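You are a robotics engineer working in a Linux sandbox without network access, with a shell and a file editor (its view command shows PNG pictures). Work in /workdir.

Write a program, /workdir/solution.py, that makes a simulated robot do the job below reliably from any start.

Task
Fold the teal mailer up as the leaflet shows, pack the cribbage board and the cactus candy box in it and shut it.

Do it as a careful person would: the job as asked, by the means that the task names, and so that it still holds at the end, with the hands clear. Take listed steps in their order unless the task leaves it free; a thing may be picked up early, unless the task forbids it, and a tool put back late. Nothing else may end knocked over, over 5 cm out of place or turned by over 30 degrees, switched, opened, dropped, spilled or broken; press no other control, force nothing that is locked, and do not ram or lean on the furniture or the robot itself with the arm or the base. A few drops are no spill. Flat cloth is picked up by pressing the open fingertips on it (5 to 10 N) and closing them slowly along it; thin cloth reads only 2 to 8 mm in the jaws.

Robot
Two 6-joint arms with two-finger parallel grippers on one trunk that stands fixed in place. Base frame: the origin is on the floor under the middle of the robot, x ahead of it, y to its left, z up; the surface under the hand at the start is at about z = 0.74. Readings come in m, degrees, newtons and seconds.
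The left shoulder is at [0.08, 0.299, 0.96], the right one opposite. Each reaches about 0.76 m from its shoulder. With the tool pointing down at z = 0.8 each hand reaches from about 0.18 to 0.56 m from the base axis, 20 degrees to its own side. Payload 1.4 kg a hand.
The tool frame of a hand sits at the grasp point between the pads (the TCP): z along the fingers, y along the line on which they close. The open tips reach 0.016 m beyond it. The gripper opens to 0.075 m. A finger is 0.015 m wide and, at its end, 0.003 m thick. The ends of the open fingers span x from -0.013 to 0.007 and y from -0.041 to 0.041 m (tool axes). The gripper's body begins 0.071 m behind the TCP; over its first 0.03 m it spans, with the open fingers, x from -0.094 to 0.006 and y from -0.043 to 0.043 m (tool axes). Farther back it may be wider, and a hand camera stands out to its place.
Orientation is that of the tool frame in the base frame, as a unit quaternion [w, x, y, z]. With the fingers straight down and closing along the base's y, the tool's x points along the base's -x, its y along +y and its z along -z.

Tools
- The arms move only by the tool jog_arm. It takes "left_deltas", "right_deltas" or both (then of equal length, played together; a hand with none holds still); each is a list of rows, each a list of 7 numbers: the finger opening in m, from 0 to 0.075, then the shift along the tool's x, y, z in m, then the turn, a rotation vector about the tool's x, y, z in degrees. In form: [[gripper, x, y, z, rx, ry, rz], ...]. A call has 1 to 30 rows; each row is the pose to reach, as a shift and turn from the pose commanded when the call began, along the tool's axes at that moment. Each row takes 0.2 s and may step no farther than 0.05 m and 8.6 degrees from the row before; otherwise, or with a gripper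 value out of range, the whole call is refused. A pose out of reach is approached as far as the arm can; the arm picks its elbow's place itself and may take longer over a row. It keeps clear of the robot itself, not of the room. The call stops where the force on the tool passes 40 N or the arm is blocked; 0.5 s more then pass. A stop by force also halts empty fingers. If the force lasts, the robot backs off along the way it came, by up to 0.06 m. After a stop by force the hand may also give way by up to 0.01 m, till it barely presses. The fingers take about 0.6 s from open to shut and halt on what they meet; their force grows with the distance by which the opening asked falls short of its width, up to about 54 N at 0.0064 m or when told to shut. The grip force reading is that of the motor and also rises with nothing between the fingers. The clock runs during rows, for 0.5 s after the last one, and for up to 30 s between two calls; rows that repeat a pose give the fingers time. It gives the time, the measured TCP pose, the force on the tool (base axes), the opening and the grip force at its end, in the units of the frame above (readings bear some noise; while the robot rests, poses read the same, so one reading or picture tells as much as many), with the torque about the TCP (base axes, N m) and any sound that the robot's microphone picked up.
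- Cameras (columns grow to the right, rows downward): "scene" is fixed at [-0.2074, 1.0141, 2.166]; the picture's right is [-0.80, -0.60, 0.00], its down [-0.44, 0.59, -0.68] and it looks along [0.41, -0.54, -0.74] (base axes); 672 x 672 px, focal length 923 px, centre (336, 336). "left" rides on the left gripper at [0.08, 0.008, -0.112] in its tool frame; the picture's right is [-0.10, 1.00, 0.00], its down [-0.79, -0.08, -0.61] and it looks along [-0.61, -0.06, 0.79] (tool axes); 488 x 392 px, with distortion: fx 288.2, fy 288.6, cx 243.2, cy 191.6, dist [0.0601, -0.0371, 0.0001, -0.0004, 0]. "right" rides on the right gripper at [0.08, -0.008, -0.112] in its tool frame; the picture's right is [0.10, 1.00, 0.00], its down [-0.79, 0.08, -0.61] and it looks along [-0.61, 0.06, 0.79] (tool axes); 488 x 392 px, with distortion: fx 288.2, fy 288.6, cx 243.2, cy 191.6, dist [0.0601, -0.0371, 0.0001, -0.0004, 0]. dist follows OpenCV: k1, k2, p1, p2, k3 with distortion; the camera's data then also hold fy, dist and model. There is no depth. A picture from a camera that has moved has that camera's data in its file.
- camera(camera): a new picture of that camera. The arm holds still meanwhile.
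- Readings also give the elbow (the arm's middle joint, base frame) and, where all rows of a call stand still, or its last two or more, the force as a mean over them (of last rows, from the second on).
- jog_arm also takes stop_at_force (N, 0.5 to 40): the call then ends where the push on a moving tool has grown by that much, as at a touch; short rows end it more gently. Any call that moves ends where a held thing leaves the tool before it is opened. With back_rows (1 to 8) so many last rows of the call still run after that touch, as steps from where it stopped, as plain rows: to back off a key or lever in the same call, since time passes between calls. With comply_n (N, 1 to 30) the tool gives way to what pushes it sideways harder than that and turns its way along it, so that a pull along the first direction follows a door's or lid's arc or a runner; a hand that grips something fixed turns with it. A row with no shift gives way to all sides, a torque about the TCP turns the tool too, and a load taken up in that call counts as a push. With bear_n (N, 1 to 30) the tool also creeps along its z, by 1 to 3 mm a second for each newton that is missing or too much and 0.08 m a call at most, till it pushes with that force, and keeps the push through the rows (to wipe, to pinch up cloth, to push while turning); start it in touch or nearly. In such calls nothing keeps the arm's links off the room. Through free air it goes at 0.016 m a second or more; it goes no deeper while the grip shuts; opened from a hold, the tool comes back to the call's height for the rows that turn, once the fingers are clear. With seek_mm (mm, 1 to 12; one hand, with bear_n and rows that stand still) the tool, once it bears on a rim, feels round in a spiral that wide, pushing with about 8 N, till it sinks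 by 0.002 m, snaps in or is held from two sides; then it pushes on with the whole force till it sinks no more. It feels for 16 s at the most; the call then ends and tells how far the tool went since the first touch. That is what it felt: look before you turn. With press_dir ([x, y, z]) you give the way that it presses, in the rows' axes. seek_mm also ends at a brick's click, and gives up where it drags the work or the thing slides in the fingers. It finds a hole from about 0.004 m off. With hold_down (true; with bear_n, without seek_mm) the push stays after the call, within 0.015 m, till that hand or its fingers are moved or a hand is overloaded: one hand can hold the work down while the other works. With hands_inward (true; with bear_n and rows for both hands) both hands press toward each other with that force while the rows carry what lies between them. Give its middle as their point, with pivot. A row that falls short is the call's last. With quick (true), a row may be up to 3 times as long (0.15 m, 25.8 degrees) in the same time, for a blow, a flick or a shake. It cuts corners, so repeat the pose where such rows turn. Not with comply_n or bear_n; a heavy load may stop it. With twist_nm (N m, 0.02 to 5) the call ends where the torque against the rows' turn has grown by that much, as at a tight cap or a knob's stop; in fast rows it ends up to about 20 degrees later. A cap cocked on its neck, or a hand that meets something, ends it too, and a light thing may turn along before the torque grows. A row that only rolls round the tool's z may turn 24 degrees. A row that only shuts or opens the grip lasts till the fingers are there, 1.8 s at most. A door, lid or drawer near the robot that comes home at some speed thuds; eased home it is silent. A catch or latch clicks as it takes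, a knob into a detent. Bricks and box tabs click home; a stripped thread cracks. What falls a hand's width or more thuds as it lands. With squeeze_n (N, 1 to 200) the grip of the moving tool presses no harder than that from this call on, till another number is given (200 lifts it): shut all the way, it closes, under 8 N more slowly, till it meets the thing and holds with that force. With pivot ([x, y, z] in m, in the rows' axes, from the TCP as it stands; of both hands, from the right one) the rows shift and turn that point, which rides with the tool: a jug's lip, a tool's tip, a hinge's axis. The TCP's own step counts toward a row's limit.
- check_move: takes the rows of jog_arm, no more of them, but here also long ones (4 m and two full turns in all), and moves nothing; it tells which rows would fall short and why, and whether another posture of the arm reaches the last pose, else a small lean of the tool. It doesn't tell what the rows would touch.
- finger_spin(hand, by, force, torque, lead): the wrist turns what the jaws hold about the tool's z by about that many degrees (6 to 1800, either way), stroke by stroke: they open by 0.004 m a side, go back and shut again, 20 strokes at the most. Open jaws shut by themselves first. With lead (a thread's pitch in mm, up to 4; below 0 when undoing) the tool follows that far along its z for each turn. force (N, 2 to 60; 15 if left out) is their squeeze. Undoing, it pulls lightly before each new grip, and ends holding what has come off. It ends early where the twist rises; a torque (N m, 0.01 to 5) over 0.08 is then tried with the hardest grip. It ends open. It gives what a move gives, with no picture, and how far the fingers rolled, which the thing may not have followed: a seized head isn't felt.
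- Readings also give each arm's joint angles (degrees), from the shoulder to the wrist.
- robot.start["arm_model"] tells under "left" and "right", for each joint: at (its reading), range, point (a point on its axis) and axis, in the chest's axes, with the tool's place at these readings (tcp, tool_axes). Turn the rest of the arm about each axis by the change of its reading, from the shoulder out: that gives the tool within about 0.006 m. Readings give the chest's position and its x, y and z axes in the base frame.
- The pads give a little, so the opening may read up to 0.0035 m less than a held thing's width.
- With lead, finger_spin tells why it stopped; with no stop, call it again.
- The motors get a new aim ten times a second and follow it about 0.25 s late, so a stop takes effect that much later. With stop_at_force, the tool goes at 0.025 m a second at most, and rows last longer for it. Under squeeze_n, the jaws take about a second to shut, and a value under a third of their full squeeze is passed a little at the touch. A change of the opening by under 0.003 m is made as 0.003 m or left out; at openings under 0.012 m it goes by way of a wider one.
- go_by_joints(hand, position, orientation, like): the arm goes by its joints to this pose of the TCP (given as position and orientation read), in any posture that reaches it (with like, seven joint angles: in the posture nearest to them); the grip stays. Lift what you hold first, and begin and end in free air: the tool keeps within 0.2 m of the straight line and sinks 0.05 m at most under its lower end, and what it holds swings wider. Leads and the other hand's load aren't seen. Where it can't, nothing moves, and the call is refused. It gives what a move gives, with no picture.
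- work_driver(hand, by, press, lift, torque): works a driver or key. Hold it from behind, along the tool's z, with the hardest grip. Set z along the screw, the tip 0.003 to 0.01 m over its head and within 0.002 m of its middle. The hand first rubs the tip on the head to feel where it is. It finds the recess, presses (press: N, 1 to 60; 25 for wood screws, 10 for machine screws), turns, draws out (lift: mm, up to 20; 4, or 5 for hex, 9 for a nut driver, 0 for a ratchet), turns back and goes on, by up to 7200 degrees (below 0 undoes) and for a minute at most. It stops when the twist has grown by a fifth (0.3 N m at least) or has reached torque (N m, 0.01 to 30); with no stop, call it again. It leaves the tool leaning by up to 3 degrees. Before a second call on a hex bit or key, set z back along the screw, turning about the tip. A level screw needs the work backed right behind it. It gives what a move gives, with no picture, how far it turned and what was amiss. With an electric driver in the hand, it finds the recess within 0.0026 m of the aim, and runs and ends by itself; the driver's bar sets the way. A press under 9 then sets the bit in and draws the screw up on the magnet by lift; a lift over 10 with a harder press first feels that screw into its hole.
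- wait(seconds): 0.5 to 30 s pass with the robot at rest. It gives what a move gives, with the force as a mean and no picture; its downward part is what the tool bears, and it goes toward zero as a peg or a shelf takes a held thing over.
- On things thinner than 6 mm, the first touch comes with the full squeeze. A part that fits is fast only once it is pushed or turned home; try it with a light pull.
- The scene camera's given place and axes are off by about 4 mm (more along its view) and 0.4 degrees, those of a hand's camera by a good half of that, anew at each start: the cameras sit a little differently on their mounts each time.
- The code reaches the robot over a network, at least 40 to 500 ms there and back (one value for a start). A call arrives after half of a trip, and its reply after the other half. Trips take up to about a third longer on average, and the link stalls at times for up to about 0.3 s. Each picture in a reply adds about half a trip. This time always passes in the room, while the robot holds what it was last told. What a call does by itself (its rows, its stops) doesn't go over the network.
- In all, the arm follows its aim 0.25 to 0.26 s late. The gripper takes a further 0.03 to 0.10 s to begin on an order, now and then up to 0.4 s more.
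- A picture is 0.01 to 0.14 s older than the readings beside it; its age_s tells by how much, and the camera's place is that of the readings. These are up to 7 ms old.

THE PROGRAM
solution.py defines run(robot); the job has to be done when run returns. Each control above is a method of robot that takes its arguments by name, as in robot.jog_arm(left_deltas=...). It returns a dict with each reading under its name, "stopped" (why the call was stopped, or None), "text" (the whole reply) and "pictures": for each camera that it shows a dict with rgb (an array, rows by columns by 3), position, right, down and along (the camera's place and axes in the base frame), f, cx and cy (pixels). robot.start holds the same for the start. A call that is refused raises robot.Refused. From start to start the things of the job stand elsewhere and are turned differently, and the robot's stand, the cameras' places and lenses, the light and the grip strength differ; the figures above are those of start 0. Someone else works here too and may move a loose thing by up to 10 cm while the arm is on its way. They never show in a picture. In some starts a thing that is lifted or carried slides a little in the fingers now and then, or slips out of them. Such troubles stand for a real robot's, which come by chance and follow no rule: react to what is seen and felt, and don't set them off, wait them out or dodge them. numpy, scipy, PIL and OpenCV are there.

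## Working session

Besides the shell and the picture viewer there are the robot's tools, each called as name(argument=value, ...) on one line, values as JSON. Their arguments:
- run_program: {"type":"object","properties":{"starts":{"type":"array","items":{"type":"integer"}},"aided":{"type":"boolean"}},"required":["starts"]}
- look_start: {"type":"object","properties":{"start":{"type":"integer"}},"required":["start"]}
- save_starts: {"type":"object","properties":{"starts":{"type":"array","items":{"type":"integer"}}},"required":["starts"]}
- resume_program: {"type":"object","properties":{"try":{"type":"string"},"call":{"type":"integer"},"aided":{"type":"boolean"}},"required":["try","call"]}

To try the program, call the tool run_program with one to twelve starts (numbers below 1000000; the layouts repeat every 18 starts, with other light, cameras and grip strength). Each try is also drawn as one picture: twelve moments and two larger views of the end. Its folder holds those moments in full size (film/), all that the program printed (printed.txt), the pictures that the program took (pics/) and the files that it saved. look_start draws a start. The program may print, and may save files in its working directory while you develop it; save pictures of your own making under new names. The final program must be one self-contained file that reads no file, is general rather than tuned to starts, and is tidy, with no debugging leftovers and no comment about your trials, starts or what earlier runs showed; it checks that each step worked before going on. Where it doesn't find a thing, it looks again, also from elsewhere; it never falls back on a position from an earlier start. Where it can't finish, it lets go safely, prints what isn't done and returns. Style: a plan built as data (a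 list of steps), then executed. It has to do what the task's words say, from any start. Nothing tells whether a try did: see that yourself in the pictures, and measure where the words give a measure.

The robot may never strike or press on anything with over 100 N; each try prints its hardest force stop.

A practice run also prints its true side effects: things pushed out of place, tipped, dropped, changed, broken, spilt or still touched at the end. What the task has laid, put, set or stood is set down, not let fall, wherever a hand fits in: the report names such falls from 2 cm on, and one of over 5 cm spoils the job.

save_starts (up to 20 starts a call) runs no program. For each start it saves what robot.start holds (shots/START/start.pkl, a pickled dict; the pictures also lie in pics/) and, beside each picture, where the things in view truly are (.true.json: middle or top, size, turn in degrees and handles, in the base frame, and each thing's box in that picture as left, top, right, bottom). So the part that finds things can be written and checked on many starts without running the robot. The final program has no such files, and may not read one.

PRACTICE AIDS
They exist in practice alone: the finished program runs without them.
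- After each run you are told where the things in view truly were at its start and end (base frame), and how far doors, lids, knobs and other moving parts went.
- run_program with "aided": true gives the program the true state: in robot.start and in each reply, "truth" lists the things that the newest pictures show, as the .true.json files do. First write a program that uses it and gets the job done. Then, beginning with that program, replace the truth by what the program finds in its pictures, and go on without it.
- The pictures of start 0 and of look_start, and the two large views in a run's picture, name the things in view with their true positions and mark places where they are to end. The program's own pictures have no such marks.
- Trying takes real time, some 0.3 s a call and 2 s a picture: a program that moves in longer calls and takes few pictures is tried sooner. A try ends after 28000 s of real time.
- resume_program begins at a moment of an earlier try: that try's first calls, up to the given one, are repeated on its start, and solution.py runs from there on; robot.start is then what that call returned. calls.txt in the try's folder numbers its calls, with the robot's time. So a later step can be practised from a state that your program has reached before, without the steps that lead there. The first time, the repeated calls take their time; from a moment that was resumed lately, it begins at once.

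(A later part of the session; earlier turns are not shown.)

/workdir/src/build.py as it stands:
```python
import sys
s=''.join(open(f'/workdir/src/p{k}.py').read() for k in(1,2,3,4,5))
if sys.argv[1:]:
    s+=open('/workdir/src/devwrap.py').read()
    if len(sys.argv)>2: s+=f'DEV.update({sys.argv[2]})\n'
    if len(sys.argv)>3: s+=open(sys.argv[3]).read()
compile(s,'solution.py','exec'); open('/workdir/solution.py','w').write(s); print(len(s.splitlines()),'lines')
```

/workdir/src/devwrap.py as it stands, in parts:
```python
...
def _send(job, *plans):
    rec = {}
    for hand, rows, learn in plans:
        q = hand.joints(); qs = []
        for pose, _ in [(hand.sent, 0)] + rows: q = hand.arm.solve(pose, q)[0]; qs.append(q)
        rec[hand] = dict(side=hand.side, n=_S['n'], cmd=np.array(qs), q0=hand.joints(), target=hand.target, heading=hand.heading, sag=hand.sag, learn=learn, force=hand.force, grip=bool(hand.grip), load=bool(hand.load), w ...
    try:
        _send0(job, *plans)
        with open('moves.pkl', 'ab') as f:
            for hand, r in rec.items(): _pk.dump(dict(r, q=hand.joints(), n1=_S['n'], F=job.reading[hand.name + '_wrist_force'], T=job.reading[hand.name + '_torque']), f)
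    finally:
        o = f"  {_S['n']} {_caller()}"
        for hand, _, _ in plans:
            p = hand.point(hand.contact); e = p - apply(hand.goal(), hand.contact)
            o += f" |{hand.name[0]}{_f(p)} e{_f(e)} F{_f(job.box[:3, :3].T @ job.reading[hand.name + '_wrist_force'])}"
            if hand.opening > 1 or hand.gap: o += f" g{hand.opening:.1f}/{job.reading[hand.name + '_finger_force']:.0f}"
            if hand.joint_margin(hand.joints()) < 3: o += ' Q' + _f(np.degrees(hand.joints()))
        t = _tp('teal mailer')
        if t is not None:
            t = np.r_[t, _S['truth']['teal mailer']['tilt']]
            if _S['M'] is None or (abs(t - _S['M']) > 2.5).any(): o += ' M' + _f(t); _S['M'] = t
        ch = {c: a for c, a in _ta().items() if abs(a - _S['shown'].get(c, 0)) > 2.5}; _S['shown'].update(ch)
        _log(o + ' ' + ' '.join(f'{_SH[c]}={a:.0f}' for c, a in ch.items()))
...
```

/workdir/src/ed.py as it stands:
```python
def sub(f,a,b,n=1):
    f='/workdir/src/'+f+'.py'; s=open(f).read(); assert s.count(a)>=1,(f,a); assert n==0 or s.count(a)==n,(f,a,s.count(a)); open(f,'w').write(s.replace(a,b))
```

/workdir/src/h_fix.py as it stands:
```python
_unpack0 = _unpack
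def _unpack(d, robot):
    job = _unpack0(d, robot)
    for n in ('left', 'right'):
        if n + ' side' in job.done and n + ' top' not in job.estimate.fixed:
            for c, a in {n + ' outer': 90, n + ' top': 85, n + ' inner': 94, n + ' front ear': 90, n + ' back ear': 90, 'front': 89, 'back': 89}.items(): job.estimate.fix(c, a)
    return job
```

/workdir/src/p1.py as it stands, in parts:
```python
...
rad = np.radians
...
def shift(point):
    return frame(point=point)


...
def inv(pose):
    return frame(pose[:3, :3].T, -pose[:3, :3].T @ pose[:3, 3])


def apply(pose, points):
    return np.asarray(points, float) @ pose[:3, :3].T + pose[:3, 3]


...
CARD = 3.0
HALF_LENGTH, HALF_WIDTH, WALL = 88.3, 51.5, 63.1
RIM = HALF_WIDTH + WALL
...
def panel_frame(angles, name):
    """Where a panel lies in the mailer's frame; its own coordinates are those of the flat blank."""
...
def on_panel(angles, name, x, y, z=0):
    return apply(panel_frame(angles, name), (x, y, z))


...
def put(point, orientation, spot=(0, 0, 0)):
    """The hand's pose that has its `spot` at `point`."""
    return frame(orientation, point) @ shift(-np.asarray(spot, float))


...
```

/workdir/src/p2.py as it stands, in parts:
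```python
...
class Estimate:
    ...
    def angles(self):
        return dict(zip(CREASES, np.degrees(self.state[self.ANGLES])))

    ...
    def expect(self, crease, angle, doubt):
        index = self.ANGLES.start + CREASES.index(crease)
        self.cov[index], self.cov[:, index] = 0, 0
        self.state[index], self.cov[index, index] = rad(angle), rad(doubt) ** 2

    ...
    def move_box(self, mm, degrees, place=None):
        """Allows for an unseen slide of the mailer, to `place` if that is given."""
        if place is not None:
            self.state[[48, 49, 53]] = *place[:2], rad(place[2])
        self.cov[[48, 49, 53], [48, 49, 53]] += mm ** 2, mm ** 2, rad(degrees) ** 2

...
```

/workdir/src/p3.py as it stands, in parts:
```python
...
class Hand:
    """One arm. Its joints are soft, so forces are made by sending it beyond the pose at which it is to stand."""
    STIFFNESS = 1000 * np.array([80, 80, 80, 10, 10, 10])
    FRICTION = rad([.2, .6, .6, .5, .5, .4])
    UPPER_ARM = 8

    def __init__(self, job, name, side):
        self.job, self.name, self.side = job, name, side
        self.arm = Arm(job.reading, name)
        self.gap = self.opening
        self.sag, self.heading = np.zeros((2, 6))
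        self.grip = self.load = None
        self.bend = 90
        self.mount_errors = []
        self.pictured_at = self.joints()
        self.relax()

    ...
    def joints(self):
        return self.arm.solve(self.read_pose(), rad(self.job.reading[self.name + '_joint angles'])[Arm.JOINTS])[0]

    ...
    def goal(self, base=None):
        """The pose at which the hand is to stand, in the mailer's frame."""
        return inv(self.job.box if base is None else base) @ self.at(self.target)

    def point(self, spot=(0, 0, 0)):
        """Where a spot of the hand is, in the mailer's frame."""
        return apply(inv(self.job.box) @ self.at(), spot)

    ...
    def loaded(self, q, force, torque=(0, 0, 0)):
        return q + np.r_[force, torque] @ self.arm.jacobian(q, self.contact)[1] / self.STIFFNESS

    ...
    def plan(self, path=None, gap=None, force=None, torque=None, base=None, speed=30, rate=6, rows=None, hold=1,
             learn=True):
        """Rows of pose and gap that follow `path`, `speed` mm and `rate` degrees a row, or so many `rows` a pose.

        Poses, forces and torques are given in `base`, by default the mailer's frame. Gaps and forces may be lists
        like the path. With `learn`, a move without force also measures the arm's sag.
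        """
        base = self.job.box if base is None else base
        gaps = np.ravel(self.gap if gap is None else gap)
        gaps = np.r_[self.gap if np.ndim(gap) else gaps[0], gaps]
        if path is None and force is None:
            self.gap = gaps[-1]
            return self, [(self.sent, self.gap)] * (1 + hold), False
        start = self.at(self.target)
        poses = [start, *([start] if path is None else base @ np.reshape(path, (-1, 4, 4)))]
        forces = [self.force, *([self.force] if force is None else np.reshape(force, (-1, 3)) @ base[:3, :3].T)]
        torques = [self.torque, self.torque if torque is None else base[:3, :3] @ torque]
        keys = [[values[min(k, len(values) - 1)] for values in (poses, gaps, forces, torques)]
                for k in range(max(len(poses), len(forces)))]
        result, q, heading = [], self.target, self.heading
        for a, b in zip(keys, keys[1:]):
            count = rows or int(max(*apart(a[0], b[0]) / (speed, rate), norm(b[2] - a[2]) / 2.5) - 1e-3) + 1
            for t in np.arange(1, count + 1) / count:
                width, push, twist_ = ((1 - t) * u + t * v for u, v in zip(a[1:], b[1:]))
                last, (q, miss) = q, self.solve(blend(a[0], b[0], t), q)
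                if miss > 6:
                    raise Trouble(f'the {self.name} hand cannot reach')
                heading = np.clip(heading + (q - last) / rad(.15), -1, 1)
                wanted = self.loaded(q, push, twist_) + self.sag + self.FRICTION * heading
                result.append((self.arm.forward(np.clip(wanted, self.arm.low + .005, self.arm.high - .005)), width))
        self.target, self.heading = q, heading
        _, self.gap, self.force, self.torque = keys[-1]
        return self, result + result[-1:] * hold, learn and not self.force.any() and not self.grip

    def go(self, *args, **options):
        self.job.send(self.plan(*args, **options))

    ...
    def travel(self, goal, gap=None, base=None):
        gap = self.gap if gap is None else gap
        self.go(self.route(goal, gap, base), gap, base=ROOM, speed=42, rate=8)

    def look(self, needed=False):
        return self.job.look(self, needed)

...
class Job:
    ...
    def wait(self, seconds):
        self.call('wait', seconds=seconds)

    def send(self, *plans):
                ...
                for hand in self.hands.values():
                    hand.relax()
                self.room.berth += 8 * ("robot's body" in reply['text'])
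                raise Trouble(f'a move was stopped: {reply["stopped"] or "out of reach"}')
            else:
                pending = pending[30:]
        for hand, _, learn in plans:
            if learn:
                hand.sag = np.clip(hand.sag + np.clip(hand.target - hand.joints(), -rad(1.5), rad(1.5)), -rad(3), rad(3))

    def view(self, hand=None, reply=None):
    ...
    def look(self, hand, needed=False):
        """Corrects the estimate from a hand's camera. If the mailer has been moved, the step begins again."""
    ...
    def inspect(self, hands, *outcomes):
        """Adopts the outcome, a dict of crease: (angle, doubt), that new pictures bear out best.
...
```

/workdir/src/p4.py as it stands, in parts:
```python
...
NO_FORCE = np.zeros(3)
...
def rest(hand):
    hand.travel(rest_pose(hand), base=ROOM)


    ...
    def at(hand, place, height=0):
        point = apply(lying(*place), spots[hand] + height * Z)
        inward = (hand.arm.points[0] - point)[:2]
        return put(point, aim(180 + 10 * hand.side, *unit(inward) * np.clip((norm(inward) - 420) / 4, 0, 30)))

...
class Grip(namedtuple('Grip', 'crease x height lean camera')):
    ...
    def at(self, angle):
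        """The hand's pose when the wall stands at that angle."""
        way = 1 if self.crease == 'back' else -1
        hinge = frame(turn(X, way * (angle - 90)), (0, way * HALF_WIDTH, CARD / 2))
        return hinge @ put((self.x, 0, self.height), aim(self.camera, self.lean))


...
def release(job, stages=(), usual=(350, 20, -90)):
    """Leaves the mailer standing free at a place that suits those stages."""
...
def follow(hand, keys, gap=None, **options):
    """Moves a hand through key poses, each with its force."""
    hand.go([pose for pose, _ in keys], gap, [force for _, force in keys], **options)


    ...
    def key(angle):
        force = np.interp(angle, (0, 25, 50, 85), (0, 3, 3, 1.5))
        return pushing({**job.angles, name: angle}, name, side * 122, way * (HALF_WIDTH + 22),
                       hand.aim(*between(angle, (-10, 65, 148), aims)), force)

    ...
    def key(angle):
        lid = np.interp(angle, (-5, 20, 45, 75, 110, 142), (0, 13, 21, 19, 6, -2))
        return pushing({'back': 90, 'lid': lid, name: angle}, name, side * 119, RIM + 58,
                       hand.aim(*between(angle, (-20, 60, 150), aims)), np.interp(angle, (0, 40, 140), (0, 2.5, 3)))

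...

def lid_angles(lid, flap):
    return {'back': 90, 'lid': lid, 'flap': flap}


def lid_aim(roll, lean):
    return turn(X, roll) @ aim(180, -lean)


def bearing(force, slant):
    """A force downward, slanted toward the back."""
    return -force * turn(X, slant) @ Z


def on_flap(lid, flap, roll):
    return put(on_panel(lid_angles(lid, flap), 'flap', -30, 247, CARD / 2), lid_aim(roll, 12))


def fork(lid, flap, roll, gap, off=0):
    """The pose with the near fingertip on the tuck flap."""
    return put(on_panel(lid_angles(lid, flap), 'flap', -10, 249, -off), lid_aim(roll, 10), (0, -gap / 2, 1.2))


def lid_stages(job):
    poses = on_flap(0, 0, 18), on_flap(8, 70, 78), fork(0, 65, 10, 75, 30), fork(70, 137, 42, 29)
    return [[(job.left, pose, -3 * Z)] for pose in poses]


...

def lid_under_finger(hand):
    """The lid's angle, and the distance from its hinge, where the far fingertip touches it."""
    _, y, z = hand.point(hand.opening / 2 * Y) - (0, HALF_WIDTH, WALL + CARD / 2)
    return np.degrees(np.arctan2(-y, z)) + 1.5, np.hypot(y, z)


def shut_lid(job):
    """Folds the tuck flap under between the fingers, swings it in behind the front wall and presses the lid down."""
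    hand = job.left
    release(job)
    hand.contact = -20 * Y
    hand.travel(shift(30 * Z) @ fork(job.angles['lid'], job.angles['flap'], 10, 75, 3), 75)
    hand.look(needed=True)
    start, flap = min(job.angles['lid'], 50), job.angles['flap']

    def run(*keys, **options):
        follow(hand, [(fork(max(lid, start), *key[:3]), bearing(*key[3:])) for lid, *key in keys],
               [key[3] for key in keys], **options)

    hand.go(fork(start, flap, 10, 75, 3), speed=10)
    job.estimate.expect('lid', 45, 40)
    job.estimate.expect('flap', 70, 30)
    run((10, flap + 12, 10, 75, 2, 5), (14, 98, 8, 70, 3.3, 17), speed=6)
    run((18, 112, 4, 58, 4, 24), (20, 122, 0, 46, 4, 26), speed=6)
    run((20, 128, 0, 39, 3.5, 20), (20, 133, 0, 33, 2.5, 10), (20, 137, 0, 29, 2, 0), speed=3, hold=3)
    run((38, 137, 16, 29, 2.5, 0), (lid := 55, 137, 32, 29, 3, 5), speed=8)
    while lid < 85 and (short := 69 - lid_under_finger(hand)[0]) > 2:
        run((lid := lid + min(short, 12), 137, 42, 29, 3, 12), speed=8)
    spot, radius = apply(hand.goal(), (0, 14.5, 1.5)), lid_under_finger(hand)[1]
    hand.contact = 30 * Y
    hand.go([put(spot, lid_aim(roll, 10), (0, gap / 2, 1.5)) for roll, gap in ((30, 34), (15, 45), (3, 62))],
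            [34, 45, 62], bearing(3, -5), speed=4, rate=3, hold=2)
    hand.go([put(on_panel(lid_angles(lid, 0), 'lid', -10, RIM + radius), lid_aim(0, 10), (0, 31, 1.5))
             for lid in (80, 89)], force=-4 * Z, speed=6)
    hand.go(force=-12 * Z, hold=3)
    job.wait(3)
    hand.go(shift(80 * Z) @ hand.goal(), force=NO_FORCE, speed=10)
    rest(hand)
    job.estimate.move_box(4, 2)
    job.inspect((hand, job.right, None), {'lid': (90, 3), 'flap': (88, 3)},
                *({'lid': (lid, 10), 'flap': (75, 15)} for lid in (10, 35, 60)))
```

```bash
cd /workdir && python3 - <<'EOF'
s=open('src/p4.py').read()
a=s.index('def lid_under_finger(hand):')
s=s[:a]+'''def lid_under_finger(hand):
    """The lid's angle, and the distance from its hinge, where the far fingertip touches it."""
    _, y, z = hand.point(hand.opening / 2 * Y) - (0, HALF_WIDTH, WALL + CARD / 2)
    return np.degrees(np.arctan2(-y, z)) + 1.5, np.hypot(y, z)


def fold_flap_under(hand):
    """The near finger pushes the tuck flap down; then the jaws fold it against the lid."""
    job = hand.job
    hand.contact = -20 * Y
    hand.travel(shift(30 * Z) @ fork(job.angles['lid'], job.angles['flap'], 6, 70, 3), 70)
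    hand.look(needed=True)
    lid, flap = min(job.angles['lid'], 55), job.angles['flap']
    hand.go([fork(lid, flap, 6, 70, 10), fork(lid, flap, 6, 70, 3)], speed=8)
    job.estimate.expect('lid', 45, 40)
    job.estimate.expect('flap', 90, 30)
    lid = max(lid, 12)
    for keys in (((max(flap, 88), 18, 66, 3, 12), (max(flap, 106), 14, 60, 3.6, 20)),
                 ((110, 8, 47, 3.6, 20), (112, 4, 37, 3.5, 20)),
                 ((120, 0, 34, 3, 15), (127, 0, 31, 2.5, 8), (134, 0, 28, 2, 0))):
        follow(hand, [(fork(lid, flap, lid / 2 - 17 + roll, gap), bearing(*force)) for flap, roll, gap, *force in keys],
               [key[2] for key in keys], speed=4, rate=3, hold=3)


def shut_lid(job):
    """Folds the tuck flap under between the fingers, swings it in behind the front wall and presses the lid down."""
    hand = job.left
    release(job)
    fold_flap_under(hand)
    lid = lid_under_finger(hand)[0]
    held = inv(job.box @ lid_frame(lid)) @ hand.at()
    hand.contact = 14 * Y
    while lid < 85 and (short := 69 - lid_under_finger(hand)[0]) > 2:
        before, lid = lid, lid + min(short, 45)
        hand.go([lid_frame(angle) @ held for angle in np.linspace(before, lid, 4)[1:]], force=bearing(3, 8), speed=8)
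    spot = apply(hand.goal(), (0, 14, 1.5))
    hand.contact = 30 * Y
    hand.go([put(spot, lid_aim(roll, 10), (0, gap / 2, 1.5)) for roll, gap in ((32, 34), (16, 48), (2, 70))],
            [34, 48, 70], bearing(3, -5), speed=4, rate=3, hold=2)
    job.estimate.move_box(5, 2)
    job.estimate.expect('lid', 67, 7)
    job.estimate.expect('flap', 105, 7)
    hand.look()
    radius = max(lid_under_finger(hand)[1], 58)
    hand.go([put(apply(lid_frame(lid), (-10, RIM + radius, 0)), lid_aim(0, 10), (0, 35, 1.5)) for lid in (80, 89)],
            force=-4 * Z, speed=6)
    hand.go(force=-12 * Z, hold=3)
    job.wait(3)
    hand.go(shift(80 * Z) @ hand.goal(), force=NO_FORCE, speed=10)
    rest(hand)
    job.estimate.move_box(4, 2)
    job.inspect((hand, job.right, None), {'lid': (90, 3), 'flap': (88, 3)}, {'lid': (62, 10), 'flap': (105, 10)},
                *({'lid': (lid, 10), 'flap': (80, 15)} for lid in (10, 40)))
'''
s=s.replace("fork(0, 65, 10, 75, 30), fork(70, 137, 42, 29)","fork(0, 65, 6, 70, 30), fork(12, 134, -11, 28), fork(70, 134, 47, 28)")
s=s.replace('''def lid_angles(lid, flap):
    return {'back': 90, 'lid': lid, 'flap': flap}
''','''def lid_frame(lid):
    return panel_frame({'back': 90, 'lid': lid}, 'lid')


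def flap_point(lid, flap, *point):
    return on_panel({'back': 90, 'lid': lid, 'flap': flap}, 'flap', *point)
''')
s=s.replace("on_panel(lid_angles(lid, flap), 'flap', ","flap_point(lid, flap, ")
assert 'lid_angles' not in s
open('src/p4.py','w').write(s)
exec(open('src/ed.py').read())
sub('p3',"""        self.sag, self.heading = np.zeros((2, 6))
""","""        self.sag, self.snag, self.heading = np.zeros((3, 6))
""")
sub('p3',"""        result, q, heading = [], self.target, self.heading
""","""        result, q, heading, snag = [], self.target, self.heading, self.snag
""")
sub('p3',"""                wanted = self.loaded(q, push, twist_) + self.sag + self.FRICTION * heading
""","""                snag = snag * np.exp(-abs(q - last) / rad(12))
                wanted = self.loaded(q, push, twist_) + self.sag + snag + self.FRICTION * heading
""")
sub('p3',"""        self.target, self.heading = q, heading
""","""        self.target, self.heading, self.snag = q, heading, snag
""")
sub('p3',"""                hand.sag = np.clip(hand.sag + np.clip(hand.target - hand.joints(), -rad(1.5), rad(1.5)), -rad(3), rad(3))
""","""                hand.learn()
""")
sub('p3',"""    def go(self, *args, **options):""","""    def learn(self):
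        \"\"\"Splits the joints' miss into a lasting part, the sag, and a part that holds only nearby, the snag.\"\"\"
        miss = np.clip(self.target - self.joints(), -rad(1.5), rad(1.5))
        self.sag, self.snag = np.clip((self.sag + .15 * miss, self.snag + .55 * miss), -rad(2), rad(2))

    def go(self, *args, **options):""")
sub('p3',"FRICTION = rad([.2, .6, .6, .5, .5, .4])","FRICTION = rad([.22, .65, .55, .4, .4, .37])")
sub('p3',"also measures the arm's sag.","also measures how the joints lag.")
EOF
cat >> src/h_fix.py <<'EOF'
_unpack1 = _unpack
def _unpack(d, robot):
    job = _unpack1(d, robot)
    for s, h in d['hands'].items():
        if 'snag' not in h: job.hands[s].snag, job.hands[s].sag = h['sag'], np.zeros(6)
    return job
EOF
sed -i "s/sag=hand.sag, learn/sag=hand.sag, snag=hand.snag, learn/" src/devwrap.py
python3 src/build.py dev "halt=1" src/h_fix.py
```

```text
2394 lines
```

resume_program(try="103_start11", call=476, aided=true)

```text
start 11: the program ran to its end; ended at 935 s after 22 calls; force stops 0; side effects: none; picture: runs/105_start11/film.png
truly, at the start (base frame, m): teal mailer middle [0.408, 0.015, 0.741], turned -99.0 degrees; cribbage board middle [0.529, 0.264, 0.748], turned 51.0 degrees; teal mailer inside top [0.412, 0.014, 0.743], turned -99.0 degrees; cactus candy box middle [0.23, -0.163, 0.749], turned 91.0 degrees; teal mailer right front ear middle [0.31, -0.079, 0.741], turned to -0.0 degrees (shut 90.0, open 0.0); teal mailer right outer wall middle [0.389, -0.104, 0.741], turned to -0.0 degrees (shut 90.0, open 0.0); teal mailer right wall top middle [0.383, -0.138, 0.741], turned to -0.0 degrees (shut 90.0, open 0.0); teal mailer right inner wall middle [0.378, -0.172, 0.741], turned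 to -0.0 degrees (shut 90.0, open 0.0); teal mailer front wall middle [0.326, 0.028, 0.741], turned to 0.0 degrees (shut 90.0, open 0.0); teal mailer right back ear middle [0.471, -0.104, 0.741], turned to 0.0 degrees (shut 90.0, open 0.0); teal mailer back wall middle [0.49, 0.001, 0.741], turned to -0.0 degrees (shut 90.0, open 0.0); teal mailer left front ear middle [0.344, 0.134, 0.741], turned to -0.0 degrees (shut 90.0, open 0.0); teal mailer right lid wing middle [0.554, -0.11, 0.741], turned to 0.0 degrees (shut 90.0, open 0.0); teal mailer left outer wall middle [0.427, 0.133, 0.741], turned to -0.0 degrees (shut 90.0, open 0.0); teal mailer lid middle [0.57, -0.011, 0.741], turned to -0.0 degrees (shut 90.0, open 0.0); teal mailer left back ear middle [0.505, 0.108, 0.741], turned to 0.0 degrees (shut 90.0, open 0.0)
truly, at the end (base frame, m): teal mailer left wall top middle [0.38, 0.135, 0.805], turned to 81.4 degrees (shut 90.0, open 0.0); teal mailer left outer wall middle [0.38, 0.138, 0.773], turned to 89.6 degrees (shut 90.0, open 0.0); teal mailer left inner wall middle [0.38, 0.131, 0.775], turned to 97.9 degrees (shut 90.0, open 0.0); teal mailer left lid wing middle [0.382, 0.127, 0.78], turned to 89.4 degrees (shut 90.0, open 0.0); teal mailer lid middle [0.385, 0.05, 0.803], turned to 90.8 degrees (shut 90.0, open 0.0); teal mailer front wall middle [0.333, 0.047, 0.773], turned to 89.2 degrees (shut 90.0, open 0.0); teal mailer tuck flap middle [0.336, 0.047, 0.773], turned to 88.9 degrees (shut 90.0, open 0.0); teal mailer right wall top middle [0.389, -0.036, 0.805], turned to 86.0 degrees (shut 90.0, open 0.0); mailer leaflet middle [0.589, -0.425, 0.873], turned -90.0 degrees; teal mailer back wall middle [0.436, 0.052, 0.773], turned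 to 91.2 degrees (shut 90.0, open 0.0); teal mailer right outer wall middle [0.39, -0.039, 0.773], turned to 89.6 degrees (shut 90.0, open 0.0); teal mailer right lid wing middle [0.39, -0.027, 0.78], turned to 90.7 degrees (shut 90.0, open 0.0)
truly, parts that move: teal mailer right front ear turns from 90 (shut) to 0 (open) degrees: -0 at the start, -0 to -0 on the way, -0 at the end; teal mailer right outer wall turns from 90 (shut) to 0 (open) degrees: -0 at the start, -0 to 89.6 on the way, 89.6 at the end; teal mailer right wall top turns from 90 (shut) to 0 (open) degrees: -0 at the start, -0 to 86.3 on the way, 86 at the end; teal mailer right inner wall turns from 90 (shut) to 0 (open) degrees: -0 at the start, -0 to 93 on the way, 93 at the end; teal mailer front wall turns from 90 (shut) to 0 (open) degrees: 0 at the start, 0 to 90.4 on the way, 89.2 at the end; teal mailer right back ear turns from 90 (shut) to 0 (open) degrees: 0 at the start, 0 to 0 on the way, 0 at the end; teal mailer back wall turns from 90 (shut) to 0 (open) degrees: -0 at the start, -0 to 91.2 on the way, 91.2 at the end; teal mailer left front ear turns from 90 (shut) to 0 (open) degrees: -0 at the start, -0 to -0 on the way, -0 at the end
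DONE
box[387 55 -87] err[2 5 -0] fr=88 ba=92 li=90 fl=86(89) lfe=90 lbe=90 lo=89 lt=84 li=94(98) lw=87(89) rfe=90 rbe=90 ro=90 rt=84 ri=94 rw=90
```

```bash
cd /workdir && ./lg 105 0 497
```

```text
resumed at 476 mismatch 0.5
== shut the lid | call 476 t=886 real=0 cpu=1 | box[401 55 -88] err[3 7 0] fr=89 ba=90 li=7(4) fl=63(67) lw=86(89) rw=90
477 fold_flap_under |l[-9 19 213] e[1 -3 1] F[-2 -1 -1] g69.7/0 M[398 48 -88 0] fr=90 ba=91 li=4 fl=67 lt=81 li=98 lw=89 rw=91
478 LOOK l 118/141 l[-2 3 0] box[401 54 -88] err[3 6 0] fr=89 ba=90 li=6 fl=65 lw=88 rw=90
479 fold_flap_under |l[-9 27 185] e[1 2 3] F[0 1 0] g69.7/0 
480 fold_flap_under |l[-10 15 149] e[1 6 1] F[0 -2 3] g59.9/0 li=11 fl=112
481 fold_flap_under |l[-10 5 144] e[1 6 -1] F[-1 -2 2] g37.2/1 fl=119
482 fold_flap_under |l[-9 9 140] e[1 5 4] F[-1 -1 4] g28.3/2 Q[31 55 43 87 76 -58] li=8 fl=135
483 shut_lid |l[-8 2 112] e[1 6 5] F[1 1 1] g28.0/3 M[391 47 -87 0] li=40 fl=146
484 shut_lid |l[-9 -17 85] e[0 -1 0] F[0 0 3] g28.3/3 li=71 fl=143
485 shut_lid |l[-9 -14 84] e[1 6 -1] F[-1 1 1] g70.3/0 M[388 47 -87 0] fl=104
486 LOOK l 59/72 l[1 10 1] box[391 54 -87] err[3 7 0] fr=89 ba=90 li=71 fl=105 lw=87 rw=90
487 shut_lid |l[-8 -6 70] e[3 5 1] F[0 0 4] g70.3/0 li=88 fl=92
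488 shut_lid |l[-9 -7 66] e[1 5 -3] F[-1 -1 13] g70.3/0 li=92 fl=88
490 shut_lid |l[-9 -13 145] e[1 -1 -4] F[0 0 -1] g70.3/0 M[385 50 -87 0] 
491 rest |l[-293 -86 192] e[-2 0 1] F[0 1 0] g70.3/0 
494 LOOK lrs 349/434 l[0 4 0] r[1 3 0] box[387 55 -87] err[2 5 0] fr=88 ba=92 li=90 fl=86(89) lw=87(89) rw=90
  inspect li90>90 fl88>86 350/434 | li62>63 fl105>112 318/447 | li10>10 fl80>80 230/394 | li40>41 fl80>80 256/375
495 clear_hands |l[-293 -82 192] e[-1 0 0] F[0 1 0] g70.3/0 
496 clear_hands |r[360 -120 189] e[0 0 0] F[1 1 0] 
497 rest |l[-289 -79 192] e[1 2 1] F[-1 0 1] g70.3/0 
```

```bash
cd /workdir && sed -i 's/force=bearing(3, 8), speed=8)/force=bearing(3, 18), speed=8)/' src/p4.py && nproc && python3 src/build.py dev "halt=4"
```

```text
2
2381 lines
```

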